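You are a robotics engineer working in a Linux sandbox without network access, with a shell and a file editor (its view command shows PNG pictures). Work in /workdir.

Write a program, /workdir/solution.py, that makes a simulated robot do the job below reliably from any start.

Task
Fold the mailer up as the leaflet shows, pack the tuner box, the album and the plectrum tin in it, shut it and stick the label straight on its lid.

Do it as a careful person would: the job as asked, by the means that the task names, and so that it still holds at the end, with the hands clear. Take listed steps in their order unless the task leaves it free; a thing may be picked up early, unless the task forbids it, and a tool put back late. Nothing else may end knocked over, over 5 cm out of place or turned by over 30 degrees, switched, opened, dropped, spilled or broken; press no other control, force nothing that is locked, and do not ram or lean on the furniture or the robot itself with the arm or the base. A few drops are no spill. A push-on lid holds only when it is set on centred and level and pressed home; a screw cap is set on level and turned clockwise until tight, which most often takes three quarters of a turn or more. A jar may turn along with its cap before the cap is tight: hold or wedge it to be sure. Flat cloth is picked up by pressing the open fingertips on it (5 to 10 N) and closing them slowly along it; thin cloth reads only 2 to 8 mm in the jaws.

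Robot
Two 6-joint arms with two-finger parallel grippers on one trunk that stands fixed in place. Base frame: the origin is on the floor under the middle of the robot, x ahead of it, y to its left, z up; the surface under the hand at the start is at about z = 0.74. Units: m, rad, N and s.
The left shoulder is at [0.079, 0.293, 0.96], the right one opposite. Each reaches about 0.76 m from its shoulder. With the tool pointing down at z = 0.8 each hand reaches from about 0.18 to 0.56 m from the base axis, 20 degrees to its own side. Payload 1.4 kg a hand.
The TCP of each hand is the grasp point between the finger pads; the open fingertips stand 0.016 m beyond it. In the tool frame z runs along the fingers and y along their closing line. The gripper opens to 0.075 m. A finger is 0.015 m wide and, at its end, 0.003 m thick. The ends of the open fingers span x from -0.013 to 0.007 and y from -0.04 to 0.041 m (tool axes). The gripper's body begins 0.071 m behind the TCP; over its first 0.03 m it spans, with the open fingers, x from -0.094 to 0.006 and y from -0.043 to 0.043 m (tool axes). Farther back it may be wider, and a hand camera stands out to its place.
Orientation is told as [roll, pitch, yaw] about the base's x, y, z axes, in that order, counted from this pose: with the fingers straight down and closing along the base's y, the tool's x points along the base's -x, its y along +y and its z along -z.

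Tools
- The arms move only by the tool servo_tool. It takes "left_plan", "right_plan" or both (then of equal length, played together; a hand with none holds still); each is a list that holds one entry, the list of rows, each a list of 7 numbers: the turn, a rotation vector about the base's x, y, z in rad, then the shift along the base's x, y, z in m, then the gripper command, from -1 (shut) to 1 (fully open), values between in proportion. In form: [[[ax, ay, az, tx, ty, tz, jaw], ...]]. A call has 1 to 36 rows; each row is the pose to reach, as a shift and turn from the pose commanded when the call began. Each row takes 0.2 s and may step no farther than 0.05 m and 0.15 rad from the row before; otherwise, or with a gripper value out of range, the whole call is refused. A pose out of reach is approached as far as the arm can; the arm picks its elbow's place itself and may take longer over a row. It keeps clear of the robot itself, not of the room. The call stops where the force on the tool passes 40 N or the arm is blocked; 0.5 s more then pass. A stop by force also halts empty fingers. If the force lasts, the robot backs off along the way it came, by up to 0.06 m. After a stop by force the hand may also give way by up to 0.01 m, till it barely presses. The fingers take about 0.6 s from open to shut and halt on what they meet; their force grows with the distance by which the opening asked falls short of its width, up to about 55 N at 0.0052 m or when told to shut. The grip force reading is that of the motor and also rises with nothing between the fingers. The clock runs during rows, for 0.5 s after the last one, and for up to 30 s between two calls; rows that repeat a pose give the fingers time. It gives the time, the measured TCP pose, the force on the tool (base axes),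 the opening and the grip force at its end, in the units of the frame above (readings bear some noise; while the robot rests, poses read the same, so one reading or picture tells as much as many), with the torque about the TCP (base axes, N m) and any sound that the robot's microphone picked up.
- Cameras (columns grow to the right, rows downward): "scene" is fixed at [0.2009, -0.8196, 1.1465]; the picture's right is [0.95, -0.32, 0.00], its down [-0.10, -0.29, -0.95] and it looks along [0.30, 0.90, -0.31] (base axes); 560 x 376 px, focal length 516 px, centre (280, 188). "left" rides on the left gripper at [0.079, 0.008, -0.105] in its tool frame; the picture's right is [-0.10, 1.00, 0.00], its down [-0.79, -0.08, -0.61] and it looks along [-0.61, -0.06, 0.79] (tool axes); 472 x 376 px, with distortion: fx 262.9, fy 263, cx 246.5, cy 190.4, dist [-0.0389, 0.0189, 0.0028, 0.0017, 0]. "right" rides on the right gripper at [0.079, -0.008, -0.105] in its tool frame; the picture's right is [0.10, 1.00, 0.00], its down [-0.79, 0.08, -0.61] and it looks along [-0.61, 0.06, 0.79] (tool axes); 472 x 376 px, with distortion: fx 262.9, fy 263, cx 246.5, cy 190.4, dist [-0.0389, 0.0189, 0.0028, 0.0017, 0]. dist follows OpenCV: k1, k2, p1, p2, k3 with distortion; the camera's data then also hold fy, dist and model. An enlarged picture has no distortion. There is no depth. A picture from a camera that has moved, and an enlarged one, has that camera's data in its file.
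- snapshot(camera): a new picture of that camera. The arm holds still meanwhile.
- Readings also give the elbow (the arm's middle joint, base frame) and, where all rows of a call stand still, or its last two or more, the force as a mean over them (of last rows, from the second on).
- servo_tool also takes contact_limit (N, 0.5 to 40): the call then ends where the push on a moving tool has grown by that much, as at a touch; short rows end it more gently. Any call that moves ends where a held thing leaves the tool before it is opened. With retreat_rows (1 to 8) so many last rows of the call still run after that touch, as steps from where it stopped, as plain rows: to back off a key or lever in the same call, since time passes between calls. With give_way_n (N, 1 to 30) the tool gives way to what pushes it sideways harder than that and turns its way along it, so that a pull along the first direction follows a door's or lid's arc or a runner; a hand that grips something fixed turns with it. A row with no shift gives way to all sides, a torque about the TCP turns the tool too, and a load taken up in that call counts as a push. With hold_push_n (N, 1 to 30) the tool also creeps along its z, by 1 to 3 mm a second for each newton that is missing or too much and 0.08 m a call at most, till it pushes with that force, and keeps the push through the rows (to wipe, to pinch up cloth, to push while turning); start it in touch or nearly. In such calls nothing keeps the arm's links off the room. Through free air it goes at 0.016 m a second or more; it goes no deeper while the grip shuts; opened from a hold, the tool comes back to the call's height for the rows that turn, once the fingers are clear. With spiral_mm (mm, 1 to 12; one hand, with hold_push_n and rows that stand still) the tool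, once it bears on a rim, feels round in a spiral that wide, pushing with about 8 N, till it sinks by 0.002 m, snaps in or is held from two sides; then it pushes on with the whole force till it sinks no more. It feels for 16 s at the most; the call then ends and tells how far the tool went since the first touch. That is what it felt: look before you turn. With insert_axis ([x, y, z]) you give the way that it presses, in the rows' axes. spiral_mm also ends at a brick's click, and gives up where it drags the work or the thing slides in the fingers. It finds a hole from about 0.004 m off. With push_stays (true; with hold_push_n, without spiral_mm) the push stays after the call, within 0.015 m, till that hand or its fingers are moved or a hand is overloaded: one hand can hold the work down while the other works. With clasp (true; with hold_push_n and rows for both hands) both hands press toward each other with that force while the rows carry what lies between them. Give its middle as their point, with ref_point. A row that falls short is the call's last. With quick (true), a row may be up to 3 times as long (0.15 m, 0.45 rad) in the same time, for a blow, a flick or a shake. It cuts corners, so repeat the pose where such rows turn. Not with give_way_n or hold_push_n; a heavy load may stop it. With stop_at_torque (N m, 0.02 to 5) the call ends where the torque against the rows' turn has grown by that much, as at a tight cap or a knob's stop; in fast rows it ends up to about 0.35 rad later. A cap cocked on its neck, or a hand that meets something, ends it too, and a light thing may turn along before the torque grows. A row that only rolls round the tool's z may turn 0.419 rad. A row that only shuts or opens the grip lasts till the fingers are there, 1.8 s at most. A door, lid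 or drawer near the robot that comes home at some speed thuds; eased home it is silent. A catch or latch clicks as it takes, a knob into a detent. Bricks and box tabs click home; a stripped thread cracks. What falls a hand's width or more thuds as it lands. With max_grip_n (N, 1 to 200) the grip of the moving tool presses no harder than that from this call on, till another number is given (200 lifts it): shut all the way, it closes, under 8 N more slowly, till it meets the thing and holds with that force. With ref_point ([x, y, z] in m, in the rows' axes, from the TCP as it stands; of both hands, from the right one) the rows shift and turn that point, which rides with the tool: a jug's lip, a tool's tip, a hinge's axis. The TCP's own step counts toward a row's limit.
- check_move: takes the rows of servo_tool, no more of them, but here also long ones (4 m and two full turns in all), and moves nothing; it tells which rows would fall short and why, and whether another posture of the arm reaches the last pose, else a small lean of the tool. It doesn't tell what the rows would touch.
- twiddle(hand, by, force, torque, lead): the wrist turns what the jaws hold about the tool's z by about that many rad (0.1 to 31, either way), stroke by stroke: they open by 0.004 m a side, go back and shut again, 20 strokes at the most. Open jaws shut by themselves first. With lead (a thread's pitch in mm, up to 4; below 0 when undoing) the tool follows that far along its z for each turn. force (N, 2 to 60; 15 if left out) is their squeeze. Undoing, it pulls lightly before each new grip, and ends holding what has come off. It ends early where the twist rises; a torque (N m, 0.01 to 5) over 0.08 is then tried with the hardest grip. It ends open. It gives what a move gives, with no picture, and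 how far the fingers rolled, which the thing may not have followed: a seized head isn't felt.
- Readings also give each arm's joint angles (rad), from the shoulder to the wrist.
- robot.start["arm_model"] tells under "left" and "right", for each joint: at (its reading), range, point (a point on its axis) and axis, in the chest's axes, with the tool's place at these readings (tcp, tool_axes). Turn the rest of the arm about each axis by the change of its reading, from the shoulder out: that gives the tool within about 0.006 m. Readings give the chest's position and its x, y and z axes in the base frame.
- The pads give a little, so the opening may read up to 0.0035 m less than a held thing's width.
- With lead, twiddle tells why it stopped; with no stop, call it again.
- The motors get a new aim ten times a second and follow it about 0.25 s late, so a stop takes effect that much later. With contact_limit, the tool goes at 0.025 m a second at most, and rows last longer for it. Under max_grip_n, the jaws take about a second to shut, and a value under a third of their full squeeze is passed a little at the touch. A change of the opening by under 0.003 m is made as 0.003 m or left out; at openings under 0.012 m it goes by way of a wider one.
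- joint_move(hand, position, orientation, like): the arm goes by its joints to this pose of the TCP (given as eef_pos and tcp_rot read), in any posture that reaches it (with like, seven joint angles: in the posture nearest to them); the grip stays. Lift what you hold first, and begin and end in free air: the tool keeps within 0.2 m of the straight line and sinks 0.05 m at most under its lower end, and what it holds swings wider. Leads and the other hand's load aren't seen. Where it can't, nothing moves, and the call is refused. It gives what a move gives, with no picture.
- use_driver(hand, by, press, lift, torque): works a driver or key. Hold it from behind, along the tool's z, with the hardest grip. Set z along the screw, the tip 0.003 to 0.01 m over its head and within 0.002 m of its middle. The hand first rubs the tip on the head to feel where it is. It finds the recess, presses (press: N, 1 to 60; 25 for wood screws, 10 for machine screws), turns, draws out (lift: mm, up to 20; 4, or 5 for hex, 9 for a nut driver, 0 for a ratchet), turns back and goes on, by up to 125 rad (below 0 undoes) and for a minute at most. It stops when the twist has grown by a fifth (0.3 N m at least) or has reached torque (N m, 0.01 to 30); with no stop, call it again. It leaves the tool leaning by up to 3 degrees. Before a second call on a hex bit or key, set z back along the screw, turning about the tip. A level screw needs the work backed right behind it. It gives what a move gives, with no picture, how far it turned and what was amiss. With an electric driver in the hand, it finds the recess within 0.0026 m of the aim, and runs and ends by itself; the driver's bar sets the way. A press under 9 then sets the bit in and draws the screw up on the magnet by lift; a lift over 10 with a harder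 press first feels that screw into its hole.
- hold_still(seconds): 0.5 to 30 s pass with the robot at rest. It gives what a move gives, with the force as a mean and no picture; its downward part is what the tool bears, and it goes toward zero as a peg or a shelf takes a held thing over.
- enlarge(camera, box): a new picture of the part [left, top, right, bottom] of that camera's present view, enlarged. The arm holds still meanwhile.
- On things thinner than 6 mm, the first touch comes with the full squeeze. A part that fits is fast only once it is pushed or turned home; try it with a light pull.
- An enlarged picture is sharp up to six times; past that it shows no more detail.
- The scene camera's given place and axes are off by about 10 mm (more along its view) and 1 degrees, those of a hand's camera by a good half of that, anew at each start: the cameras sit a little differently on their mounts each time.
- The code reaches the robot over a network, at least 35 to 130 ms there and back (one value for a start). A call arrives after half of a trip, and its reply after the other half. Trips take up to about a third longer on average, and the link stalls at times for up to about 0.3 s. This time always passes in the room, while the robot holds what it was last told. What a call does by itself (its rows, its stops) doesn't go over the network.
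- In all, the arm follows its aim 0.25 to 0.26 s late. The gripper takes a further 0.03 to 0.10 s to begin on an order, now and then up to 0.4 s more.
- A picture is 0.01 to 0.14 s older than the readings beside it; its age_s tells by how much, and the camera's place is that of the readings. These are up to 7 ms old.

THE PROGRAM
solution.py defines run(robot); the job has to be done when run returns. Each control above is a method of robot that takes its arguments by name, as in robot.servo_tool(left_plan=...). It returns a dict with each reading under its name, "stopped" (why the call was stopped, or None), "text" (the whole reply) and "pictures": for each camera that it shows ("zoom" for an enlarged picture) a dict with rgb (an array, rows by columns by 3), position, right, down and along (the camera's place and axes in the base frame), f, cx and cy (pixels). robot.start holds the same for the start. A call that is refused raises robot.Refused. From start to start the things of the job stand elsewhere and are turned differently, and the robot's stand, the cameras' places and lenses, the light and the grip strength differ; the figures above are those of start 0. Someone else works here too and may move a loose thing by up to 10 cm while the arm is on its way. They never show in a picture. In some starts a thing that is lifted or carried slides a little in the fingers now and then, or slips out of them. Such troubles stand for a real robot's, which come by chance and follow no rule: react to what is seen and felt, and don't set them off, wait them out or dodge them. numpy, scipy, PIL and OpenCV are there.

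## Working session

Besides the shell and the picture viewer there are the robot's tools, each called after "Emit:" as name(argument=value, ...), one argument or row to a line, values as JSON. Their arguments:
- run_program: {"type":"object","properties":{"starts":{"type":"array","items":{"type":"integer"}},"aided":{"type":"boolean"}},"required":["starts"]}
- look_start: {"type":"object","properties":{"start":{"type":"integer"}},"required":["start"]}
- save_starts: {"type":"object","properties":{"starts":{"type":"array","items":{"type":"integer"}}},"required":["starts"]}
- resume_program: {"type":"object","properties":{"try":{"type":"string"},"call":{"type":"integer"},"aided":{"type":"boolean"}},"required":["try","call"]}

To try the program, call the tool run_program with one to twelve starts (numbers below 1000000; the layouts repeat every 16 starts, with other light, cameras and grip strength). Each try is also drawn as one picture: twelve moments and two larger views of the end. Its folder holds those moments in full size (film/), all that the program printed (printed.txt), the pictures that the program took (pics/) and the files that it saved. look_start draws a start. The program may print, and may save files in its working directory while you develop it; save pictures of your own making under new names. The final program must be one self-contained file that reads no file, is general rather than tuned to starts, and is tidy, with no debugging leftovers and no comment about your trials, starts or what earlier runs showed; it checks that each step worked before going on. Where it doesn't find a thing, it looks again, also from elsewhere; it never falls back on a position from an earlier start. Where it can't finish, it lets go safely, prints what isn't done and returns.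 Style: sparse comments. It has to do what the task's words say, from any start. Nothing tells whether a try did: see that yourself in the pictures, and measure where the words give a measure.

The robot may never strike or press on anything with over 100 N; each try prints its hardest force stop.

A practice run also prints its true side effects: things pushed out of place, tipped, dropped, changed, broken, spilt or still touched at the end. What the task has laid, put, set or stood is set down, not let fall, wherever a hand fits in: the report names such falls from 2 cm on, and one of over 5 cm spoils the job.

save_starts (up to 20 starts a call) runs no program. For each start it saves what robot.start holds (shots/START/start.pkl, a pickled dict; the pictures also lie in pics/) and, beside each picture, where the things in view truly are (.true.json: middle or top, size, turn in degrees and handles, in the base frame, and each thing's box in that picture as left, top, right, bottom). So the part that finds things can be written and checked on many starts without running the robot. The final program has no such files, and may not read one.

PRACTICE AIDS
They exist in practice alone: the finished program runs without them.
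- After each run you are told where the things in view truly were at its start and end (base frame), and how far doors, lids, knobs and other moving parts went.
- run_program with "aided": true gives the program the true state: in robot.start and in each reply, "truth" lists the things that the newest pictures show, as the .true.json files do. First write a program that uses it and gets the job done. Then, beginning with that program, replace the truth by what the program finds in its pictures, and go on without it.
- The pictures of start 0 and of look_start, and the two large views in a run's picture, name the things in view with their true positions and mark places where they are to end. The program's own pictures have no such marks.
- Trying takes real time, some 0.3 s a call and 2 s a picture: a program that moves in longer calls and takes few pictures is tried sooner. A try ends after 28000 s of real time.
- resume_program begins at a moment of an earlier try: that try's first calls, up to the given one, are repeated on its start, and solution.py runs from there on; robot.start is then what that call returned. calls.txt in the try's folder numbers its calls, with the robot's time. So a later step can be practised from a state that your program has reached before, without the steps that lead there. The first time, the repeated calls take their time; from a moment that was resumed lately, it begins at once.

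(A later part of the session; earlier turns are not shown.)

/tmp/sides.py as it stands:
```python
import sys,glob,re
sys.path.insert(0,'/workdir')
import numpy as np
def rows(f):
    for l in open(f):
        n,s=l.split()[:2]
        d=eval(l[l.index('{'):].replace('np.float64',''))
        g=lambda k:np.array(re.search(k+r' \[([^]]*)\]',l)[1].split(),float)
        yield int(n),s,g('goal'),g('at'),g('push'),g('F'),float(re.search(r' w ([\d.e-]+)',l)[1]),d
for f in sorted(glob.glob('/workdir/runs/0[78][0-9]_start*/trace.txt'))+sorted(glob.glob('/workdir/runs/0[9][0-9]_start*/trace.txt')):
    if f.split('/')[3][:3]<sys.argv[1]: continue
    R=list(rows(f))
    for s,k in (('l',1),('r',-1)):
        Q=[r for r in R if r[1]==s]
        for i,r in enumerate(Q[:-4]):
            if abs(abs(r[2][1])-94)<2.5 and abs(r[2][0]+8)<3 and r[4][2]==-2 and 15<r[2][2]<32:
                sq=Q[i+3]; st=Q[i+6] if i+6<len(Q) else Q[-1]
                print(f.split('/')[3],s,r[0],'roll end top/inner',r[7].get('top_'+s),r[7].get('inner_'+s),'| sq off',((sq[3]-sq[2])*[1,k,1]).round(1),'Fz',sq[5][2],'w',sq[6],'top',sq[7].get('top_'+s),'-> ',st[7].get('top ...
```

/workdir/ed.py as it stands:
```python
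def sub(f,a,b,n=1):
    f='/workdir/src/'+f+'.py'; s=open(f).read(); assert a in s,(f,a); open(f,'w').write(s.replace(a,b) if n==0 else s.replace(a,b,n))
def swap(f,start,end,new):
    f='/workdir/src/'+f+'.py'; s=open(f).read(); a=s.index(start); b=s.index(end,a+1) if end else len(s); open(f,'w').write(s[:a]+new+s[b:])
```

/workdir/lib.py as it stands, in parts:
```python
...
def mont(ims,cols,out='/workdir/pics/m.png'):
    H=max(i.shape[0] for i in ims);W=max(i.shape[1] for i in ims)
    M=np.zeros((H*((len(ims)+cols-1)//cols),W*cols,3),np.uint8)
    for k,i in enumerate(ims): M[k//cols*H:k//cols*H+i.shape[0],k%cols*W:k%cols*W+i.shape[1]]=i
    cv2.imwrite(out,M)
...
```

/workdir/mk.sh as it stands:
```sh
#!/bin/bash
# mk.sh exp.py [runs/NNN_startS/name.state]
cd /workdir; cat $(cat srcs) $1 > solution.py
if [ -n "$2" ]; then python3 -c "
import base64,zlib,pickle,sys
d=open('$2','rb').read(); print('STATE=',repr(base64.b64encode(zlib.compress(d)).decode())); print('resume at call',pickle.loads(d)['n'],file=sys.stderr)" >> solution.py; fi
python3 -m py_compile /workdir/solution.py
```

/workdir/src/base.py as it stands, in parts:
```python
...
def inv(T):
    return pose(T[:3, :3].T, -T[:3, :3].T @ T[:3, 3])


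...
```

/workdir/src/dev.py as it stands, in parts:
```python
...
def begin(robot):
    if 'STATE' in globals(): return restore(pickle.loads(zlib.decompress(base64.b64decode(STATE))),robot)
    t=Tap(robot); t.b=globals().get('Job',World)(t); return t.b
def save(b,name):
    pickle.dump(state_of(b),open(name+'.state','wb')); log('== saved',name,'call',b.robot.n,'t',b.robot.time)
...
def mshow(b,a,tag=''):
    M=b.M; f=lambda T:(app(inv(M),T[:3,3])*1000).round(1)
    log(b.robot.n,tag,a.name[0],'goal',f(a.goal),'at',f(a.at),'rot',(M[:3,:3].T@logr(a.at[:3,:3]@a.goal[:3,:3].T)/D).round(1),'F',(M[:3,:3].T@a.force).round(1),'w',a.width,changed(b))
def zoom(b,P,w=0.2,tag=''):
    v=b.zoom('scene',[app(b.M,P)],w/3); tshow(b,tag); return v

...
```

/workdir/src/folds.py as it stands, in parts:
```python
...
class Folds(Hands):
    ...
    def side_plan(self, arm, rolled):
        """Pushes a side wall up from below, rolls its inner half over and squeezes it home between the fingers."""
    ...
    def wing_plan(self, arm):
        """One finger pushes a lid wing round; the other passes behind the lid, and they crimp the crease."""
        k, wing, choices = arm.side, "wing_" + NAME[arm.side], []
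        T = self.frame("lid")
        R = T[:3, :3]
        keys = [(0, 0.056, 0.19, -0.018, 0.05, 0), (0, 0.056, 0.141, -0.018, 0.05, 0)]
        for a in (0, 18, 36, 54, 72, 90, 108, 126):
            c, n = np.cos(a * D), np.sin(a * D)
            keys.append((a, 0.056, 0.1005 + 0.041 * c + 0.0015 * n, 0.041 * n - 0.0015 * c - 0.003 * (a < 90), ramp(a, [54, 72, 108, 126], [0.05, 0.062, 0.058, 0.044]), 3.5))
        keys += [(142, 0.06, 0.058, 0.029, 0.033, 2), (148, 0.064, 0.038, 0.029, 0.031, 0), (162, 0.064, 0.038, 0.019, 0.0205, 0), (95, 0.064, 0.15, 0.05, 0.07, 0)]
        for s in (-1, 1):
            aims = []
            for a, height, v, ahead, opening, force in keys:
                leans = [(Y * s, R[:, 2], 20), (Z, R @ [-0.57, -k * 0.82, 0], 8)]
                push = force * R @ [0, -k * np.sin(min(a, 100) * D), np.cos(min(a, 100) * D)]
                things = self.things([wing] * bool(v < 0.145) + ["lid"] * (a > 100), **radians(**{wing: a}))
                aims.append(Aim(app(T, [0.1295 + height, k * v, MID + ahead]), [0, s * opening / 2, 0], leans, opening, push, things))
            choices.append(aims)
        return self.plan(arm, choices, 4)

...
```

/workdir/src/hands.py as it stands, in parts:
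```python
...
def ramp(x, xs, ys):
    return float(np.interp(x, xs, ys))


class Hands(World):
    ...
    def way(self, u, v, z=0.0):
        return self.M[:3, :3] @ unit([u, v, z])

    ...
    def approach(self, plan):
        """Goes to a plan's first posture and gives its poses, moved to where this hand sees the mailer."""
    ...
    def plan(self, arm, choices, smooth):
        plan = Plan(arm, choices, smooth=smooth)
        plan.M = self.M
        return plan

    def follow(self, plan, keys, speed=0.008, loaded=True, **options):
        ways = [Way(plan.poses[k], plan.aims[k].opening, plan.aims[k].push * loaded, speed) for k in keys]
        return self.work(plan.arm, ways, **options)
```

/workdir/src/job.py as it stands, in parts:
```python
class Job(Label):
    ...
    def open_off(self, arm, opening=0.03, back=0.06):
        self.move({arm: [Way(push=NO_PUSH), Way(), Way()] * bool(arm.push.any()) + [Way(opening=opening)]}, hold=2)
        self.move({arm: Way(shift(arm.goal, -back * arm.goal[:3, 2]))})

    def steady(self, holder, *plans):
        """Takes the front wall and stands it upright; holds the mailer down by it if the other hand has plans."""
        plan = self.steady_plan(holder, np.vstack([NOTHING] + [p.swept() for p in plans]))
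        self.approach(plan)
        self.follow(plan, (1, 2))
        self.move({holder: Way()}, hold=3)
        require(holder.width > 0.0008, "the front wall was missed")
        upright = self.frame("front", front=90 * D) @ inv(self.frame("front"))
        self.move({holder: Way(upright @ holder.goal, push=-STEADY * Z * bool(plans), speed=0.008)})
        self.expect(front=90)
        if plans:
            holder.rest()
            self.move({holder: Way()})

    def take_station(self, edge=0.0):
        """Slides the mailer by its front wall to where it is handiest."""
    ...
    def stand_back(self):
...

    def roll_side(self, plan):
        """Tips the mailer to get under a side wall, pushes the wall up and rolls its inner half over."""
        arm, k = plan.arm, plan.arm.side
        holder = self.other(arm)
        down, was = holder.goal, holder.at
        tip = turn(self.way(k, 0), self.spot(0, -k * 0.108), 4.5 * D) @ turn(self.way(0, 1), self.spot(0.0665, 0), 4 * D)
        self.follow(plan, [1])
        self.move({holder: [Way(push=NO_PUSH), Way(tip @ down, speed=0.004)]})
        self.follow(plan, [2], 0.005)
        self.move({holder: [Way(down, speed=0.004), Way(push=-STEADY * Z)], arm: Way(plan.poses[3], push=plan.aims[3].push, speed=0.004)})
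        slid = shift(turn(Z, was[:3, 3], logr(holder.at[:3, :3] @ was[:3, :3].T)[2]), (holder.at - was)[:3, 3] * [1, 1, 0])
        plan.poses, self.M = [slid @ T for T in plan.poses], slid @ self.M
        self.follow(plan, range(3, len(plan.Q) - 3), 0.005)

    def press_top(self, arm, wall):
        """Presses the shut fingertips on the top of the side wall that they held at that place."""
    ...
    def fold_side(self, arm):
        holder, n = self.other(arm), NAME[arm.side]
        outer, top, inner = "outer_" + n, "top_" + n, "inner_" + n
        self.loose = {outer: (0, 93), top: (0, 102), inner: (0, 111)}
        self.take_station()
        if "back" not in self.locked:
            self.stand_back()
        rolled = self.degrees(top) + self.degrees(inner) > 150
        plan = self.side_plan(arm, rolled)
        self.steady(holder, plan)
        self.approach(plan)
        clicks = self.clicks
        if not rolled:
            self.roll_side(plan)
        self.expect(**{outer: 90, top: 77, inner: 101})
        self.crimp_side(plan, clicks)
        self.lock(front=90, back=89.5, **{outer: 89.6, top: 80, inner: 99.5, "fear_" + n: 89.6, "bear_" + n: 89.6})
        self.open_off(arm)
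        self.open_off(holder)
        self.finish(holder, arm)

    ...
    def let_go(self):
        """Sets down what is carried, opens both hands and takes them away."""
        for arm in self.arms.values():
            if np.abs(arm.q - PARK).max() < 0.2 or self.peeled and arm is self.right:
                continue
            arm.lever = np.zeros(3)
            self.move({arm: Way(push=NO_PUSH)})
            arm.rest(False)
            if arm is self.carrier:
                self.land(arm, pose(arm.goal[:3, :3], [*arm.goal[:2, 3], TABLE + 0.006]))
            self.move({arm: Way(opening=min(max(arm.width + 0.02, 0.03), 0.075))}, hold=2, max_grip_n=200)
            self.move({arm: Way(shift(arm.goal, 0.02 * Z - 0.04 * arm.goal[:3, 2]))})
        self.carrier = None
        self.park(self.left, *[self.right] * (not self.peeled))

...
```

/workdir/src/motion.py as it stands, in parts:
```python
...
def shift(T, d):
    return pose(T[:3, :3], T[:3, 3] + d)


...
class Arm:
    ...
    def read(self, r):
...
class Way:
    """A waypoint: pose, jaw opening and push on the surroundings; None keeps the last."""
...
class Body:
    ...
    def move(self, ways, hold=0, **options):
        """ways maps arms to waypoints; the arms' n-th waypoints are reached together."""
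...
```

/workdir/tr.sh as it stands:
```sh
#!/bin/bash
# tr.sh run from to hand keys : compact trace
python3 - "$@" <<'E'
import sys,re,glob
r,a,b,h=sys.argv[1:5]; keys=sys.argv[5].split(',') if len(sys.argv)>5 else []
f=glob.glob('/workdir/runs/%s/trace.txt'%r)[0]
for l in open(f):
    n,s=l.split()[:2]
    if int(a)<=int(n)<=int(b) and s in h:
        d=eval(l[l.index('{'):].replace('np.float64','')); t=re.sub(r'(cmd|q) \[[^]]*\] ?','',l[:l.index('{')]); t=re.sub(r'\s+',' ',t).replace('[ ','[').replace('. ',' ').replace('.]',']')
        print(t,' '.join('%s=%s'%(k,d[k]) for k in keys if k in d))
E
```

```bash
cd /workdir; cp solution.py keep_084.py; python3 /tmp/sides.py 084 | cut -c1-170; for s in 39 42; do echo "--- $s"; sed -n '/== 8 /,$p' runs/084_start$s/log.txt | cut -c1-170 | head -12; done
```

```text
084_start33 l 362 roll end top/inner 98.8 53.7 | sq off [-4.3 -0.5  1.3] Fz 7.0 w 0.0084 top 72.7 ->  79.7 before 9.1 [-8.6 -2.4 -1.2]
084_start33 r 411 roll end top/inner 98.2 54.8 | sq off [-1.6 -5.3  0.6] Fz 6.3 w 0.0084 top 71.6 ->  79.6 before 10.2 [ 0.9 -2.3 -0.1]
084_start36 l 597 roll end top/inner 98.1 54.2 | sq off [-3.8 -4.3 -0.3] Fz 8.3 w 0.0084 top 70.9 ->  80.3 before 10.2 [-7.1 -3.7  0.1]
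084_start36 r 631 roll end top/inner 98.2 55.2 | sq off [-1.5 -5.5  3.3] Fz 6.4 w 0.0084 top 74.8 ->  77.8 before 10.0 [-5.9 -0.8 -0.7]
084_start38 l 391 roll end top/inner 98.4 59.1 | sq off [ -2.  -10.1   1.3] Fz 9.7 w 0.0086 top 73.9 ->  80.2 before 8.6 [-3.8 -0.1  0.5]
084_start38 r 426 roll end top/inner 98.2 54.8 | sq off [-4.7 -4.1 -2.6] Fz 3.3 w 0.0086 top 70.8 ->  79.6 before 8.9 [-0.9 -1.8  1.9]
084_start38 r 426 roll end top/inner 98.2 54.8 | sq off [-4.3 -4.2 -2.6] Fz 4.1 w 0.0086 top 70.9 ->  79.6 before 88.9 [-6.2 -4.2 -5.3]
084_start39 l 384 roll end top/inner 74.8 81.4 | sq off [-4.2 -5.8 -0.8] Fz 8.2 w 0.0084 top 68.3 ->  69.1 before 11.1 [-3.8 -3.2  0.2]
084_start39 l 455 roll end top/inner 66.5 112.4 | sq off [-1.8  2.2 -3.8] Fz 3.0 w 0.0 top 67.2 ->  43.2 before 50.9 [-8.6 -1.8 -2.6]
084_start39 l 502 roll end top/inner 65.3 115.6 | sq off [-2.5 -5.3 -3.4] Fz 9.7 w 0.0019 top 63.4 ->  43.5 before 23.8 [-8.7 -1.5 -2.6]
084_start41 l 402 roll end top/inner 98.5 53.2 | sq off [ -3.4 -12.1   1.7] Fz 11.0 w 0.018 top 80.1 ->  77.7 before 10.4 [-4.3 -3.  -0.1]
084_start41 r 451 roll end top/inner 98.0 55.4 | sq off [-4.3  1.3  0.1] Fz 7.5 w 0.0085 top 69.1 ->  78.2 before 11.2 [-4.7 -1.6 -0.6]
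084_start42 l 380 roll end top/inner 82.5 70.9 | sq off [-4.1 -0.9  0.1] Fz 10.1 w 0.0084 top 67.4 ->  69.8 before 7.9 [-5.2 -0.4  0. ]
084_start42 l 474 roll end top/inner 83.9 79.2 | sq off [ 0.8 -2.9  1.8] Fz 10.4 w 0.0022 top 65.8 ->  62.3 before 33.1 [-9.7 -4.1  1.2]
084_start42 l 520 roll end top/inner 61.6 45.5 | sq off [-2.3 -3.8  0.2] Fz 9.3 w 0.0022 top 61.1 ->  59.9 before 12.5 [-9.  -6.6  1.7]
084_start46 l 461 roll end top/inner 98.2 56.7 | sq off [-5.3 -1.9  0. ] Fz 12.6 w 0.0086 top 69.2 ->  80.0 before 11.2 [-6.  -3.9 -1.2]
084_start46 r 494 roll end top/inner 98.3 54.3 | sq off [-1.1 -2.8  1.8] Fz 3.5 w 0.0086 top 76.1 ->  79.7 before 10.4 [-5.3 -2.5  1.1]
084_start47 l 395 roll end top/inner 97.5 57.2 | sq off [-4.1 -4.6  0.5] Fz 8.6 w 0.0085 top 71.6 ->  79.6 before 9.5 [-5.9 -3.6 -0.2]
084_start47 r 429 roll end top/inner 98.1 56.5 | sq off [-1.3 -2.1  2.9] Fz 7.8 w 0.0085 top 70.1 ->  79.4 before 10.4 [-3.1 -2.4  2.3]
--- 39
== 8 fold the right back ear in | call 352 t 767 | (0.370 0.030 1)
  look 367 3 share 0.82 moved [  2. -11.] 2.9 err [-0.9  0.8] 0.5 back 87/89.0(0.5) lid 3/1.4(0.5)
    sight 378 l 0.77 [-3.6 10.1 -5.1]
  !! call 402 stopped: stopped in row 13 (left hand): the force on the tool passed its limit at 45 N (the readings are from after the stop); the commanded pose is now the
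  !! call 403 stopped: stopped in row 2 (left hand): the force on the tool passed its limit at 49 N (the readings are from after the stop); the commanded pose is now the 
  !! call 404 stopped: stopped in row 2 (left hand): the force on the tool passed its limit at 48 N (the readings are from after the stop); the commanded pose is now the 
  !! call 405 stopped: stopped in row 10 (left hand): the force on the tool passed its limit at 42 N (the readings are from after the stop); the commanded pose is now the
  !! call 407 stopped: stopped in row 2 (left hand): the force on the tool passed its limit at 47 N (the readings are from after the stop); the commanded pose is now the 
  !! call 409 stopped: stopped in row 2 (left hand): the force on the tool passed its limit at 48 N (the readings are from after the stop); the commanded pose is now the 
  FAILED: a side wall was missed
  look 421 3 share 0.75 moved [ 8. -7.] -0.9 err [-1.7 -1.4] 0.1 outer_l 51/51.4(0.5) top_l 95/40.2(0.9) inner_l 8/65.0(0.5)
    sight 426 l 0.81 [0.8 6.7 0.6]
--- 42
== 8 fold the right back ear in | call 331 t 699 | (0.375 0.022 -7)
  look 342 3 share 0.73 moved [-2.  8.] 1.1 err [-0.8 -4.4] -0.1 
  look 348 3 share 0.77 moved [-0.  4.] -0.1 err [-0.4 -0.2] -0.2 front 91/None(0.8)
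    plan upright_plan l 1 [12  0  1  0  1  0  0]
  look 362 3 share 0.76 moved [-8. -5.] -0.2 err [-0.2 -0.8] 0.4 back 87/88.7(0.6) lid 3/1.5(0.5)
    sight 374 l 0.7 [-7.6  5.3 -0.6]
  !! call 393 stopped: stopped in row 1 (left hand): the held thing left the tool; the commanded pose is now the measured one
  !! call 400 stopped: stopped in row 12 (left hand): the force on the tool passed its limit at 42 N (the readings are from after the stop); the commanded pose is now the
  !! call 401 stopped: stopped in row 2 (left hand): the force on the tool passed its limit at 42 N (the readings are from after the stop); the commanded pose is now the 
  !! call 402 stopped: stopped in row 2 (left hand): the force on the tool passed its limit at 40 N (the readings are from after the stop); the commanded pose is now the 
  !! call 403 stopped: stopped in row 7 (left hand): the force on the tool passed its limit at 41 N (the readings are from after the stop); the commanded pose is now the 
  !! call 405 stopped: stopped in row 1 (left hand): the force on the tool passed its limit at 41 N (the readings are from after the stop); the commanded pose is now the 
```

```bash
cd /workdir && ./tr.sh 084_start39 382 418 l box,outer_l,top_l,inner_l | cut -c1-170 | sed 's/_l=/=/g'; echo; ./tr.sh 084_start42 378 412 l box,outer_l,top_l,inner_l | cut -c1-170| sed 's/_l=/=/g' | awk 'NR<4 || NR>6'
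```

```text
382 l goal [-26.8 228.8 18.4] at [-30.6 225.6 18.6] push [0 -2.5 0.6] F [2.5 1.6 -2.4] w 0.0  box=[4.0, -6.5, 0.4, 0.0] outer=11.1 top=5.9 inner=5.2
384 l goal [-8.6 94.5 20.3] at [-14.7 89 16.1] push [0 0 -2] F [-2.3 0.6 2.6] w 0.0317  box=[6.4, -6.1, 0.0, 0.0] outer=88.9 top=74.8 inner=81.4
385 l goal [-8.6 98 17.6] at [-14 92.3 14.9] push [0 0 0] F [-2.6 0 1.5] w 0.025  box=[6.4, -6.1, 0.0, 0.0] outer=88.9 top=74.8 inner=88.6
386 l goal [-8.7 105.7 15.6] at [-12.9 99.8 14.8] push [0 0 0] F [1.2 -2.8 7.7] w 0.0084  box=[6.4, -6.1, 0.0, 0.0] outer=90.2 top=68.2 inner=111.8
387 l goal [-8.7 105.7 15.6] at [-12.9 99.9 14.8] push [0 0 0] F [0.2 -1.8 8.2] w 0.0084  box=[6.4, -6.1, -1.0, 0.0] outer=90.1 top=68.3 inner=111.7
388 l goal [-8.7 105.7 15.6] at [-12.8 100 14.7] push [0 0 0] F [-1 -3.2 8.3] w 0.0089  box=[6.5, -5.1, -1.0, 0.0] outer=90.1 top=68.3 inner=111.7
389 l goal [-8.6 105.6 10 ] at [-12.3 99.3 15.7] push [0 0 -10] F [-5.3 3.1 19.9] w 0.0091  box=[6.5, -5.1, -1.0, 0.0] outer=90.4 top=68.8 inner=111.2
390 l goal [-8.6 105.6 10 ] at [-13.6 100.2 13.4] push [0 0 0] F [-4 1.7 8.8] w 0.0094  box=[6.5, -5.1, -1.0, 0.0] outer=90.4 top=69.1 inner=110.9
391 l goal [-13.6 100.2 13.4] at [-13.4 97.1 11.7] push [0 0 0] F [1.1 -0.9 0.4] w 0.0163  box=[6.5, -5.1, -1.0, 0.0] outer=90.3 top=68.4 inner=105.7
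392 l goal [-12.9 97.4 78 ] at [-12.8 96.6 80 ] push [0 0 0] F [-0.6 0.8 -0.8] w 0.0  box=[7.5, -5.1, -1.0, 0.0] outer=51.5 top=40.1 inner=65.0
393 l goal [-12.9 97.4 75 ] at [-13.5 96.6 72.9] push [0 0 0] F [-0.1 -0.1 0.8] w 0.0  box=[7.5, -5.1, -1.0, 0.0] outer=49.4 top=42.7 inner=71.1
394 l goal [-12.9 97.4 75 ] at [-13.1 97.4 71.4] push [0 0 0] F [1.4 -1 0.3] w 0.0  box=[7.5, -5.1, -1.0, 0.0] outer=48.7 top=42.9 inner=71.9
395 l goal [-12.9 97.4 75 ] at [-11.7 96.7 76.7] push [0 0 0] F [1.9 -1.4 0.5] w 0.0  box=[7.5, -5.1, -1.0, 0.0] outer=48.9 top=42.0 inner=67.8
396 l goal [-12.9 97.4 75 ] at [-13.1 97.4 75.3] push [0 0 0] F [-0.8 1.6 0.7] w 0.0  box=[7.5, -5.1, -1.0, 0.0] outer=48.8 top=42.1 inner=69.2
397 l goal [-12.9 97.4 62 ] at [-14.4 97.5 67.4] push [0 0 0] F [-1.6 -0.6 9.1] w 0.0  box=[7.5, -5.1, -1.0, 0.0] outer=48.9 top=44.7 inner=74.2
398 l goal [-14.4 97.5 67.4] at [-15.5 95.1 66.9] push [0 0 -30] F [1.8 -0 26.7] w 0.0  box=[7.5, -5.1, -1.0, 0.0] outer=52.6 top=44.2 inner=75.5
399 l goal [-14.4 97.5 67.4] at [-14.4 93.3 65.9] push [0 0 0] F [0.1 0.7 3.7] w 0.0  box=[7.5, -5.1, -1.0, 0.0] outer=52.8 top=43.3 inner=76.3
400 l goal [-12.9 97.4 78 ] at [-13.8 94.2 77.2] push [0 0 0] F [-0.3 -0.4 -1.8] w 0.0  box=[7.5, -5.1, -1.0, 0.0] outer=52.1 top=41.0 inner=66.8
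401 l goal [-12.9 97.4 78 ] at [-14.9 95.5 78 ] push [0 0 0] F [-0.3 1.3 -0.9] w 0.035  box=[7.5, -5.1, -1.0, 0.0] outer=56.9 top=42.0 inner=67.3
404 l goal [-13.1 86 65.5] at [-13.1 86 65.5] push [0 0 0] F [-0.6 1.1 6.9] w 0.0259  box=[7.5, -5.1, -1.0, 0.0] outer=60.5 top=39.2 inner=79.1
404 l goal [-13.1 86 65.5] at [-13.1 86 65.5] push [0 0 0] F [-0.6 1.1 6.9] w 0.0259  box=[7.5, -5.1, -1.0, 0.0] outer=60.5 top=39.2 inner=79.1
404 l goal [-13.1 86 65.5] at [-13.1 86 65.5] push [0 0 0] F [-0.6 1.1 6.9] w 0.0259  box=[7.5, -5.1, -1.0, 0.0] outer=60.5 top=39.2 inner=79.1
409 l goal [-7.1 89.9 65 ] at [-7.1 89.9 65 ] push [0 0 0] F [-2 0.8 7.4] w 0.0  box=[9.5, -5.2, -1.0, 0.0] outer=62.9 top=36.9 inner=81.3
409 l goal [-7.1 89.9 65 ] at [-7.1 89.9 65 ] push [0 0 0] F [-2 0.8 7.4] w 0.0  box=[9.5, -5.2, -1.0, 0.0] outer=62.9 top=36.9 inner=81.3
409 l goal [-7.1 89.9 65 ] at [-7.1 89.9 65 ] push [0 0 0] F [-2 0.8 7.4] w 0.0  box=[9.5, -5.2, -1.0, 0.0] outer=62.9 top=36.9 inner=81.3
410 l goal [-7.1 89.9 65 ] at [-7.2 89.6 64.6] push [0 0 0] F [-1.8 0.2 5 ] w 0.0  box=[9.5, -5.2, -1.0, 0.0] outer=62.9 top=38.0 inner=80.0
411 l goal [-7.1 89.9 65 ] at [-7.2 89.6 64.7] push [0 0 0] F [-2.1 -0.4 3.7] w 0.0  box=[9.5, -5.2, -1.0, 0.0] outer=62.9 top=38.4 inner=79.7
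412 l goal [-7.2 89.6 64.7] at [-6.4 86.3 65.6] push [0 0 0] F [0.6 1.4 1.5] w 0.03  box=[9.5, -5.2, -1.0, 0.0] outer=58.0 top=40.3 inner=78.1
413 l goal [-24.1 90.8 120.9] at [-17.1 86.4 124.8] push [0 0 0] F [0.3 1 -0.4] w 0.03  box=[9.5, -5.2, -1.0, 0.0] outer=51.5 top=40.3 inner=65.0
417 l goal [-68.6 210.9 380.5] at [-71.7 213.5 381.7] push [0 0 0] F [-0.9 -1 -1.8] w 0.03  box=[9.5, -5.2, -1.0, 0.0]

378 l goal [-25.6 228.3 23 ] at [-30.8 227.9 23 ] push [-0 -2.5 0.6] F [0.9 2.8 -1.7] w 0.0  box=[1.0, -2.2, 0.9, 0.0] outer=7.9 top=7.9 inner=7.1
380 l goal [-8.2 93.8 24.9] at [-17.3 92.5 21.8] push [0 0 -2] F [-1.8 -0.4 2.1] w 0.0324  box=[4.3, -0.5, -1.1, 0.0] outer=88.3 top=82.5 inner=70.9
381 l goal [-8.1 97.3 22.1] at [-15.8 97.4 19.6] push [0 0 0] F [-1.7 0.4 0.5] w 0.0262  box=[4.3, -0.5, -1.1, 0.0] outer=88.9 top=83.7 inner=79.5
385 l goal [-8 105.1 14.3] at [-10.7 102 18.3] push [0 0 -10] F [-3.1 1.5 17 ] w 0.0094  box=[5.3, -0.4, -1.1, 0.0] outer=90.3 top=69.3 inner=110.7
386 l goal [-8 105.1 14.3] at [-11.9 103.6 17.2] push [0 0 0] F [-3 -0.4 7.7] w 0.0091  box=[5.3, -0.4, -1.1, 0.0] outer=90.4 top=69.8 inner=110.2
387 l goal [-11.9 103.6 17.2] at [-11.7 105 16.3] push [0 0 0] F [2 -0.6 -0.1] w 0.0163  box=[5.3, -0.4, -1.1, 0.0] outer=90.3 top=68.7 inner=110.1
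388 l goal [-12.3 101.7 78 ] at [-16.2 105.5 67.5] push [0 0 0] F [2.4 0.6 -8.9] w 0.0055  box=[5.0, 2.6, -1.1, 0.0] outer=90.4 top=52.8 inner=122.7
389 l goal [-12.3 101.7 75 ] at [-16.5 105.1 67.7] push [0 0 0] F [1.8 1.9 -1.9] w 0.0055  box=[5.0, 2.6, -1.1, 0.0] outer=90.5 top=52.2 inner=123.1
390 l goal [-12.3 101.7 75 ] at [-16.4 105.6 67.7] push [0 0 0] F [1 0.7 -6.9] w 0.0055  box=[5.0, 2.6, -1.1, 0.0] outer=90.4 top=51.5 inner=123.3
391 l goal [-12.3 101.7 75 ] at [-16.2 105.4 68.3] push [0 0 0] F [1.5 -0.2 -10.4] w 0.0055  box=[5.0, 2.6, -1.1, 0.0] outer=90.5 top=50.3 inner=123.7
392 l goal [-12.3 101.7 75 ] at [-15.7 105.2 69.2] push [0 0 0] F [1.9 1.3 -11.2] w 0.0053  box=[5.0, 2.6, -1.1, 1.0] outer=90.5 top=48.6 inner=124.4
395 l goal [-12.3 101.7 62 ] at [-10.3 100 66.9] push [0 0 0] F [-1.7 -0.8 12.1] w 0.0  box=[6.1, 1.7, -1.1, 0.0] outer=52.6 top=43.4 inner=75.7
395 l goal [-12.3 101.7 62 ] at [-10.3 100 66.9] push [0 0 0] F [-1.7 -0.8 12.1] w 0.0  box=[6.1, 1.7, -1.1, 0.0] outer=52.6 top=43.4 inner=75.7
396 l goal [-10.3 100 66.9] at [-11.3 97.4 65.7] push [0 0 -30] F [1.7 -1.2 26.6] w 0.0  box=[6.1, 1.7, -1.1, 0.0] outer=53.5 top=40.2 inner=79.3
397 l goal [-10.3 100 66.9] at [-10.5 99.3 67.1] push [0 0 0] F [-1.1 -0.1 4.3] w 0.0  box=[6.0, 2.7, -1.1, 0.0] outer=53.8 top=39.8 inner=79.6
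398 l goal [-12.3 101.7 78 ] at [-11 100.1 78.5] push [0 0 0] F [-0.1 0.2 -0.5] w 0.0  box=[6.0, 2.7, -1.1, 0.0] outer=51.8 top=39.9 inner=72.9
399 l goal [-12.3 101.7 78 ] at [-11.4 101.2 80.1] push [0 0 0] F [0.8 -1 -1 ] w 0.035  box=[6.0, 2.7, -1.1, 0.0] outer=51.8 top=39.9 inner=72.5
402 l goal [-13.4 120.9 50.8] at [-13.4 120.9 50.8] push [0 0 0] F [-1.9 -0.6 8.5] w 0.0266  box=[6.0, 2.7, -1.1, 0.0] outer=22.8 top=72.6 inner=56.8
402 l goal [-13.4 120.9 50.8] at [-13.4 120.9 50.8] push [0 0 0] F [-1.9 -0.6 8.5] w 0.0266  box=[6.0, 2.7, -1.1, 0.0] outer=22.8 top=72.6 inner=56.8
402 l goal [-13.4 120.9 50.8] at [-13.4 120.9 50.8] push [0 0 0] F [-1.9 -0.6 8.5] w 0.0266  box=[6.0, 2.7, -1.1, 0.0] outer=22.8 top=72.6 inner=56.8
407 l goal [-10.5 119.7 52.6] at [-10.5 119.7 52.6] push [0 0 0] F [-1.1 -1.8 6.8] w 0.0178  box=[9.0, 2.9, -2.1, 0.0] outer=21.5 top=113.0 inner=13.3
407 l goal [-10.5 119.7 52.6] at [-10.5 119.7 52.6] push [0 0 0] F [-1.1 -1.8 6.8] w 0.0178  box=[9.0, 2.9, -2.1, 0.0] outer=21.5 top=113.0 inner=13.3
407 l goal [-10.5 119.7 52.6] at [-10.5 119.7 52.6] push [0 0 0] F [-1.1 -1.8 6.8] w 0.0178  box=[9.0, 2.9, -2.1, 0.0] outer=21.5 top=113.0 inner=13.3
408 l goal [-10.5 119.7 52.6] at [-10.6 120.5 52 ] push [0 0 0] F [-2.8 -1.3 8.3] w 0.0175  box=[9.0, 2.9, -2.1, 0.0] outer=21.6 top=113.0 inner=13.1
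409 l goal [-10.5 119.7 52.6] at [-10.5 120.7 52.5] push [0 0 0] F [-2 -1 6.7] w 0.0182  box=[9.0, 2.9, -2.1, 0.0] outer=21.7 top=105.3 inner=21.6
```

```bash
cd /workdir && sed -n '/== 15 /,$p' runs/084_start36/log.txt | cut -c1-190 | head -30; ./tr.sh 084_start36 800 835 lr box,lid,wing_r | cut -c1-170
```

```text
== 15 crease the tuck flap | call 780 t 1577 | (0.392 0.017 -6) tuner [  3 -44  12] -89/0 album [  0 -28  29] -88/0 plect [ 3 48 11] 88/0
    sight 783 r 0.38 [-5.1 -3.1  2. ]
    sight 792 l 0.85 [2.2 7.6 1.9]
  look 804 3 share 0.68 moved [ 1. -5.] 0.5 err [ 2.2 -1. ] 0.7 lid -3/-1.3(0.8) wing_l 94/92.8(0.7) top_r 80/90.4(0.9)
== 16 fold the left wing | call 804 t 1653 | (0.392 0.016 -7) tuner [  2 -44  12] -89/0 album [  0 -28  29] -88/0 plect [ 2 47 11] 88/0
    plan wing_plan r 0 [ 0  0  0  0  0  0  0  0  1  3  7 14 12  0]
  look 829 3 share 0.67 moved [1. 2.] -2.5 err [1.7 0.2] 0.8 lid 0/0.3(0.9) top_r 80/90.1(0.9) inner_r 99/89.2(0.2) wing_r 11/8.4(0.9)
  FAILED: a wing of the lid doesn't stay folded
  look 832 3 share 0.66 moved [ 0. -0.] 0.0 err [1.9 0.2] 0.8 lid 0/0.3(0.9) top_r 80/90.1(0.9) inner_r 99/89.2(0.1) wing_r 10/8.4(0.9)
    plan wing_plan r 0 [ 0  0  0  0  0  0  0  0  2  4  9 16 15  0]
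    plan wing_plan r 0 [ 0  0  0  0  0  0  0  0  2  4  8 15 14  0]
    sight 845 r 0.7 [-2.2 -6.4  5. ]
  look 857 3 share 0.66 moved [-1.  5.] -2.4 err [2.2 0.7] 0.1 lid 0/0.0(0.9) wing_l 97/92.6(0.5) top_r 80/89.9(0.9) wing_r 12/10.2(0.9)
  FAILED: a wing of the lid doesn't stay folded
  look 860 3 share 0.66 moved [-0.  0.] -0.1 err [2.  0.8] 0.1 lid 0/0.0(0.9) wing_l 97/92.6(0.5) top_r 80/89.9(0.9) wing_r 11/10.2(0.9)
    sight 864 r 0.39 [-4.8 -5.1  2.8]
  look 871 3 share 0.55 moved [ 3. 10.] 0.5 err [-0.4  1.6] 0.0 top_r 80/89.8(0.9) inner_r 99/89.5(0.3)
  look 875 3 share 0.60 moved [-1.  1.] 1.3 err [-0.1 -2.7] -0.2 top_r 80/89.8(0.4) inner_r 99/89.5(0.8)
  look 881 3 share 0.64 moved [2. 3.] -0.1 err [ 2.2 -0. ] -0.3 front 90/None(0.8) wing_l 99/92.5(0.4) top_r 80/89.8(0.9)
  look 906 3 share 0.63 moved [-1.  5.] -2.5 err [1.5 1.5] -0.0 lid 1/0.3(1.0) wing_l 99/92.4(0.4) top_r 80/89.6(0.9) wing_r 23/22.1(0.9)
  FAILED: a wing of the lid doesn't stay folded
  look 909 3 share 0.62 moved [ 0. -0.] 0.1 err [1.5 1.4] 0.1 lid 1/0.3(1.0) wing_l 99/92.4(0.4) top_r 80/89.6(0.9) wing_r 24/22.1(0.9)
    sight 921 r 0.68 [-3.6 -6.5  3.3]
  look 933 3 share 0.64 moved [-1.  5.] -3.1 err [1.8 0.6] 0.1 lid 1/0.5(1.0) wing_l 99/92.4(0.4) top_r 80/89.4(0.9) wing_r 24/23.8(0.9)
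  FAILED: a wing of the lid doesn't stay folded
STOPPED at 16 fold the right wing a wing of the lid doesn't stay folded
800 r goal [-72.9 -83.5 94.3] at [-69 -78.7 100.4] push [0 0 0] F [-0.2 0.4 -0.7] w 0.0302  box=[-0.9, -4.0, -0.2, 0.0] lid=-1.3
801 r goal [-43.1 -248.3 380.7] at [-46.7 -245 387.4] push [0 0 0] F [0.5 0.5 -0.7] w 0.0302  box=[-0.9, -4.0, -0.2, 0.0] lid=-1.3
805 l goal [-66.5 72.1 93 ] at [-69.8 76.7 87.2] push [0 0 0] F [0.4 0.6 0.7] w 0.0403  box=[-2.3, 0.7, -0.7, 0.0] lid=-1.3
806 l goal [-66.5 72.1 93 ] at [-65.8 71.6 90.3] push [0 0 0] F [1.2 0.1 -1 ] w 0.0403  box=[-2.3, 0.7, -0.7, 0.0] lid=-1.3
807 l goal [-66.5 72.1 93 ] at [-64.4 71.4 93.2] push [0 0 0] F [0.1 -0.5 -2.1] w 0.0403  box=[-2.3, 0.7, -0.7, 0.0] lid=-1.3
809 l goal [-66.6 55 37.6] at [-69.6 58.6 35.5] push [0 0 0] F [2 -1.3 1.9] w 0.0026  box=[-1.6, -2.1, -0.9, 2.0] lid=-0.8
810 l goal [-66.6 55 37.6] at [-69.7 58.6 35.4] push [0 0 0] F [2.2 -0.7 2.2] w 0.0026  box=[-1.6, -2.1, -0.9, 2.0] lid=-0.8
811 l goal [-66.6 55 37.6] at [-68.6 56.5 37.2] push [0 0 -12] F [1.8 -0.6 10.9] w 0.0026  box=[-1.6, -2.1, -0.9, 2.0] lid=-0.8
812 l goal [-68.6 56.5 37.2] at [-68.8 56.6 37.1] push [0 0 -12] F [0.3 -1.1 12 ] w 0.0026  box=[-1.6, -2.1, -0.9, 2.0] lid=-0.8
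814 r goal [113 -190.4 118.3] at [107.9 -188.3 115.4] push [0 0 0] F [-0.8 1 0.4] w 0.0502  box=[-1.6, -2.1, 0.1, 2.0]
815 r goal [113 -190.4 118.3] at [114.8 -188.1 117.3] push [0 0 0] F [0.9 -0.6 -0.6] w 0.0502  box=[-1.6, -2.1, 0.1, 2.0]
816 r goal [113 -190.4 118.3] at [117.3 -191.5 120.1] push [0 0 0] F [-0 0.1 -1.1] w 0.0502  box=[-1.6, -2.1, 0.1, 2.0]
819 r goal [61 -36.4 131.9] at [64.5 -38.7 131.8] push [0 0 0] F [-1.2 -0.8 0.3] w 0.0206  box=[3.9, 6.0, -0.3, 5.0] lid=4.9 wing_r=10.4
819 l goal [-62.6 64 37.2] at [-63.8 65.2 36.6] push [0 0 -12] F [0.2 -0.2 11.6] w 0.0023  box=[3.9, 6.0, -0.3, 5.0] lid=4.9 wing_r=10.4
821 r goal [54.8 -149.9 132 ] at [57.5 -148.4 135.5] push [0 0 0] F [3.4 0.8 -0.3] w 0.0699  box=[-0.6, 0.6, -3.3, 5.0] wing_r=16.9
821 l goal [-62.6 64 37.2] at [-65 64.1 36.6] push [0 0 -12] F [0.2 0.6 13.2] w 0.0026  box=[-0.6, 0.6, -3.3, 5.0] wing_r=16.9
823 r goal [-48.3 -238.7 380.7] at [-49.6 -239.9 386.9] push [0 0 0] F [0.8 -1.3 -0.4] w 0.0702  box=[-0.7, 1.6, -3.3, 2.0] lid=1.4
824 l goal [-62.6 64 37.2] at [-65.9 66.9 35.5] push [0 0 0] F [-0.4 -0.9 0.7] w 0.0304  box=[-0.7, 1.6, -3.3, 0.0]
825 l goal [-66.8 80.5 94.7] at [-61.5 78 101.1] push [0 0 0] F [-0.7 -0.1 -1.8] w 0.0304  box=[-0.7, 1.6, -3.3, 0.0]
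826 l goal [-97.4 212.3 380.7] at [-99.2 210.6 385.1] push [0 0 0] F [0.2 0.1 -0.5] w 0.0304  box=[-0.7, 1.6, -3.3, 0.0] wing_r=8.4
833 l goal [-66.5 72 93 ] at [-70.6 76 86.8] push [0 0 0] F [-0 0.3 1.7] w 0.0403  box=[-1.8, -0.5, -0.8, 0.0]
834 l goal [-66.5 72 93 ] at [-66.9 72.2 88.3] push [0 0 0] F [-0.8 1 -1.6] w 0.0403  box=[-1.8, -0.5, -0.8, 0.0]
835 l goal [-66.5 72 93 ] at [-62.7 69 97.9] push [0 0 0] F [0.4 -0.6 -1.1] w 0.0403  box=[-1.8, -0.5, -0.8, 0.0]
```

```bash
cd /workdir && for s in 33 36 38 41 46 47; do echo "-- $s"; ./tr.sh 084_start$s 400 2000 lr box,lid,wing_l,wing_r | awk '/goal \[[0-9.]+ -?3[0-9.]+ 1[23][0-9.]+\]/' | cut -c1-170; grep -c FAILED runs/084_start$s/log.txt; grep FAILED runs/084_start$s/log.txt | sort | uniq -c; done
```

```text
-- 33
564 l goal [57.2 38.2 126.2] at [57.2 42.6 121.1] push [0 0 0] F [-2.4 1 0.3] w 0.0183  box=[2.4, -0.5, -0.6, 0.0] wing_l=163.5
589 r goal [59.5 -37.2 131.3] at [69.6 -41.7 130.7] push [0 0 0] F [-0.6 -1.4 1.2] w 0.0198  box=[4.2, 4.2, 0.3, 5.0] lid=7.4 wing_r=21.5
1
      1   FAILED: a wing of the lid doesn't stay folded
-- 36
794 l goal [57 38.1 130.1] at [57 42.2 126.9] push [0 0 0] F [-3 0.9 0.8] w 0.0209  box=[-0.9, -4.0, -0.2, 0.0] lid=-1.1 wing_l=160.5
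819 r goal [61 -36.4 131.9] at [64.5 -38.7 131.8] push [0 0 0] F [-1.2 -0.8 0.3] w 0.0206  box=[3.9, 6.0, -0.3, 5.0] lid=4.9 wing_r=10.4
847 r goal [57.6 -36 133.7] at [60 -36.8 134.3] push [0 0 0] F [-2.3 -1.3 1.2] w 0.0206  box=[2.2, 7.4, -0.6, 6.0] lid=5.7 wing_r=11.0
896 r goal [57.5 -36.8 132.4] at [64.8 -42.2 131.9] push [0 0 0] F [-1 -0.9 1.7] w 0.02  box=[4.7, 8.5, 0.5, 5.0] lid=7.9 wing_r=22.2
923 r goal [57.5 -36.8 131.8] at [64.6 -39.8 131.2] push [0 0 0] F [-1.8 -0.9 0.3] w 0.0206  box=[3.2, 7.5, -0.1, 5.0] lid=6.3 wing_r=23.7
6
      4   FAILED: a wing of the lid doesn't stay folded
      2   FAILED: the front wall stays flat
-- 38
576 l goal [57.8 38.3 126.5] at [60.9 42 123.8] push [0 0 0] F [-1.8 0.3 2.4] w 0.0205  box=[1.0, -5.0, -0.5, 0.0] wing_l=160.9
601 r goal [58.3 -37.2 131.7] at [60.3 -38 128.1] push [0 0 0] F [-2.5 -0.4 2.1] w 0.0205  box=[-0.4, 3.8, 0.6, 0.0] lid=-1.5 wing_r=161.7
0
-- 41
610 l goal [57.1 37.7 130.1] at [57.7 40 127.9] push [0 0 0] F [-2.3 0.8 0.5] w 0.0207  box=[-0.1, -5.6, -0.0, 1.0] lid=-0.9 wing_l=160.6
634 r goal [60.4 -37.3 128.8] at [58.5 -41.2 123.2] push [0 0 0] F [-3 -1.5 0.7] w 0.0207  box=[1.6, 0.9, 0.7, 0.0] lid=-2.1 wing_r=160.7
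0
-- 46
659 l goal [58.6 38.3 128.3] at [57.8 40.4 126.3] push [0 0 0] F [-2.9 -0.4 1.5] w 0.0207  box=[-1.2, -1.9, -0.2, 0.0] lid=-1.3 wing_l=160.9
684 r goal [61.6 -37.7 127.1] at [70 -42.6 127.6] push [0 0 0] F [-0.4 -1.3 1 ] w 0.0207  box=[3.2, 2.3, 0.6, 3.0] lid=7.8 wing_r=19.4
711 r goal [56.7 -37.1 127.6] at [56.8 -39.5 125.1] push [0 0 0] F [-3.7 -1 0.1] w 0.0191  box=[2.9, 2.5, 0.5, 1.0] wing_r=163.0
2
      1   FAILED: a wing of the lid doesn't stay folded
      1   FAILED: the front ears aren't in
-- 47
627 l goal [57.8 38 126.4] at [59.3 40.7 124.8] push [0 0 0] F [-3 0.3 1.8] w 0.0207  box=[2.7, -2.4, 0.0, 0.0] lid=-1.1 wing_l=161.0
694 r goal [56.4 -37.5 129.2] at [56.5 -42.5 125.2] push [0 0 0] F [-3.1 -1.3 1.1] w 0.0202  box=[1.2, 4.8, -0.5, 1.0] lid=-1.0 wing_r=160.9
1
      1   FAILED: a wing of the lid doesn't stay folded
```

```bash
cd /workdir && sed -n 812,822p runs/084_start36/calls.txt | cut -c1-150; ls runs/084_start36/pics | wc -l; python3 - <<'E'
import pickle,cv2,numpy as np
exec(open('lib.py').read())
ims=[]
for n in (808,817,845):
    try:
        d=pickle.load(open('runs/084_start36/shot%04d.pkl'%n,'rb')); ims.append(cv2.resize(d['pic']['rgb'][:,:,::-1],None,fx=1.3,fy=1.3))
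    except Exception as e: print(n,e)
mont(ims,3)
E
```

```text
812 1673.3 s servo_tool
813 1684.3 s servo_tool
814 1688.2 s servo_tool
815 1689.0 s servo_tool
816 1690.0 s servo_tool
817 1690.2 s snapshot
818 1698.3 s servo_tool
819 1700.2 s servo_tool
820 1703.9 s hold_still
821 1707.6 s servo_tool
822 1715.7 s servo_tool
376
```

View /workdir/pics/m.png

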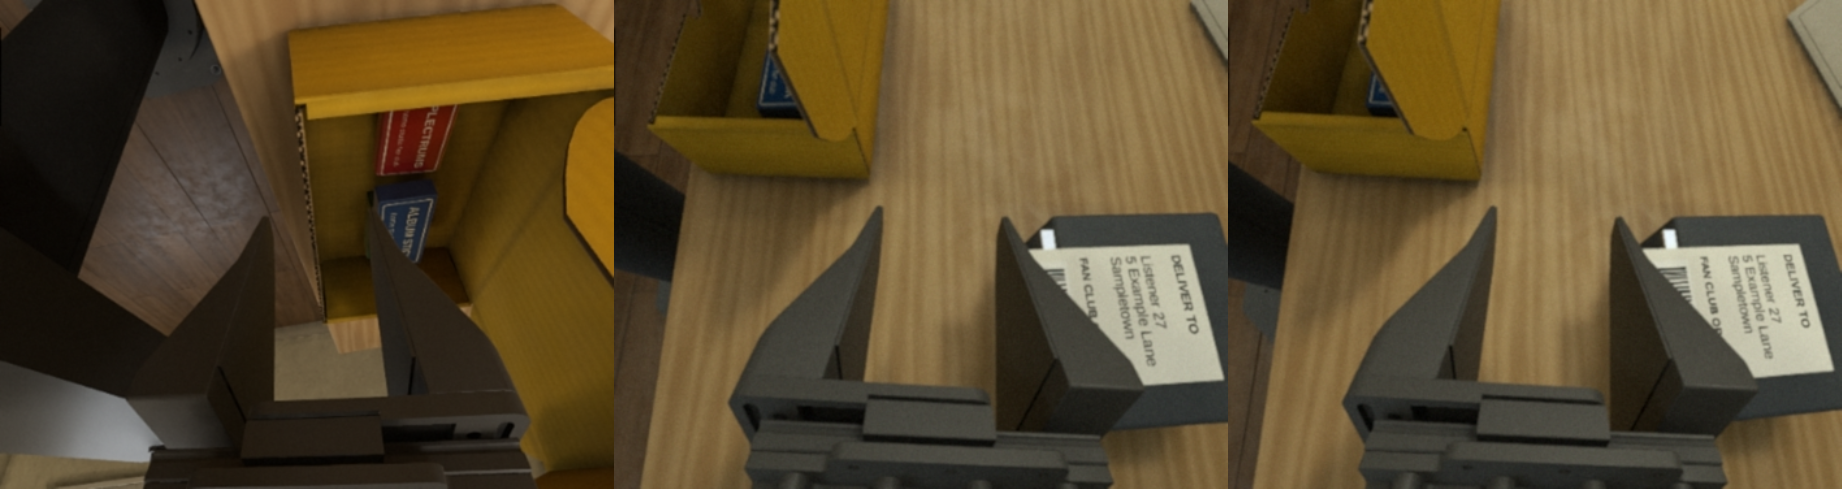

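```bash
cd /workdir && python3 - <<'E'
from ed import *
sub('folds','''            keys.append((a, 0.056, 0.1005 + 0.041 * c + 0.0015 * n, 0.041 * n - 0.0015 * c - 0.003 * (a < 90), ramp(a, [54, 72, 108, 126], [0.05, 0.062, 0.058, 0.044]), 3.5))
''','''            give = ramp(a, [0, 18, 54, 90, 126], [-0.003, 0.01, 0.01, 0.006, 0])  # the lid yields to the push
            keys.append((a, 0.056, 0.1005 + 0.041 * c + 0.0015 * n, 0.041 * n - 0.0015 * c + give,
                         ramp(a, [54, 72, 108, 126], [0.05, 0.064, 0.06, 0.044]), ramp(a, [54, 90], [4.2, 3.5])))
''')
sub('job','''        self.move({holder: Way(upright @ holder.goal, push''','''        if "front" in self.locked:
            holder.lever = holder.goal[:3, :3].T @ (0.04 * self.way(1, 0) + 0.06 * Z)
        self.move({holder: Way(upright @ holder.goal, push''')
sub('job','''        self.move({arm: Way(shift(arm.goal, -back * arm.goal[:3, 2]))})
''','''        arm.lever = np.zeros(3)
        self.move({arm: Way(shift(arm.goal, -back * arm.goal[:3, 2]))})
''')
sub('job','''    def roll_side(self, plan):
        """Tips the mailer to get under a side wall, pushes the wall up and rolls its inner half over."""''','''    def get_under(self, plan):
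        """Tips the mailer to get a finger under a side wall; moves the plan by as much as the mailer slid."""''')
sub('job','''        self.follow(plan, range(3, len(plan.Q) - 3), 0.005)

''','''
''')
sub('job','''            self.roll_side(plan)
''','''            self.get_under(plan)
            self.follow(plan, range(3, len(plan.Q) - 3), 0.005)
''')
E
cat > exp/side.py <<'E'
def run(robot):
    b=begin(robot); arm=b.left; holder=b.right
    if not hasattr(b,'M0'):
        b.take_station(); b.stand_back(); plan=b.side_plan(arm,False); b.M0=b.M; P=plan.poses[3]
        b.steady(holder,plan); b.approach(plan); b.get_under(plan)
        b.moved=plan.poses[3]@inv(P); save(b,'under')
    else:
        M=b.M; b.M=b.M0; plan=b.side_plan(arm,False); b.M=M; plan.poses=[b.moved@T for T in plan.poses]
    for k in range(3,len(plan.Q)-2):
        b.follow(plan,[k],0.005); mshow(b,arm,k)
        if k in (8,9,10,11,12,14,16): zoom(b,(0,0.11,0.07),0.25)
E
./mk.sh exp/side.py runs/084_start39/s08.state
```

```text
resume at call 352
```

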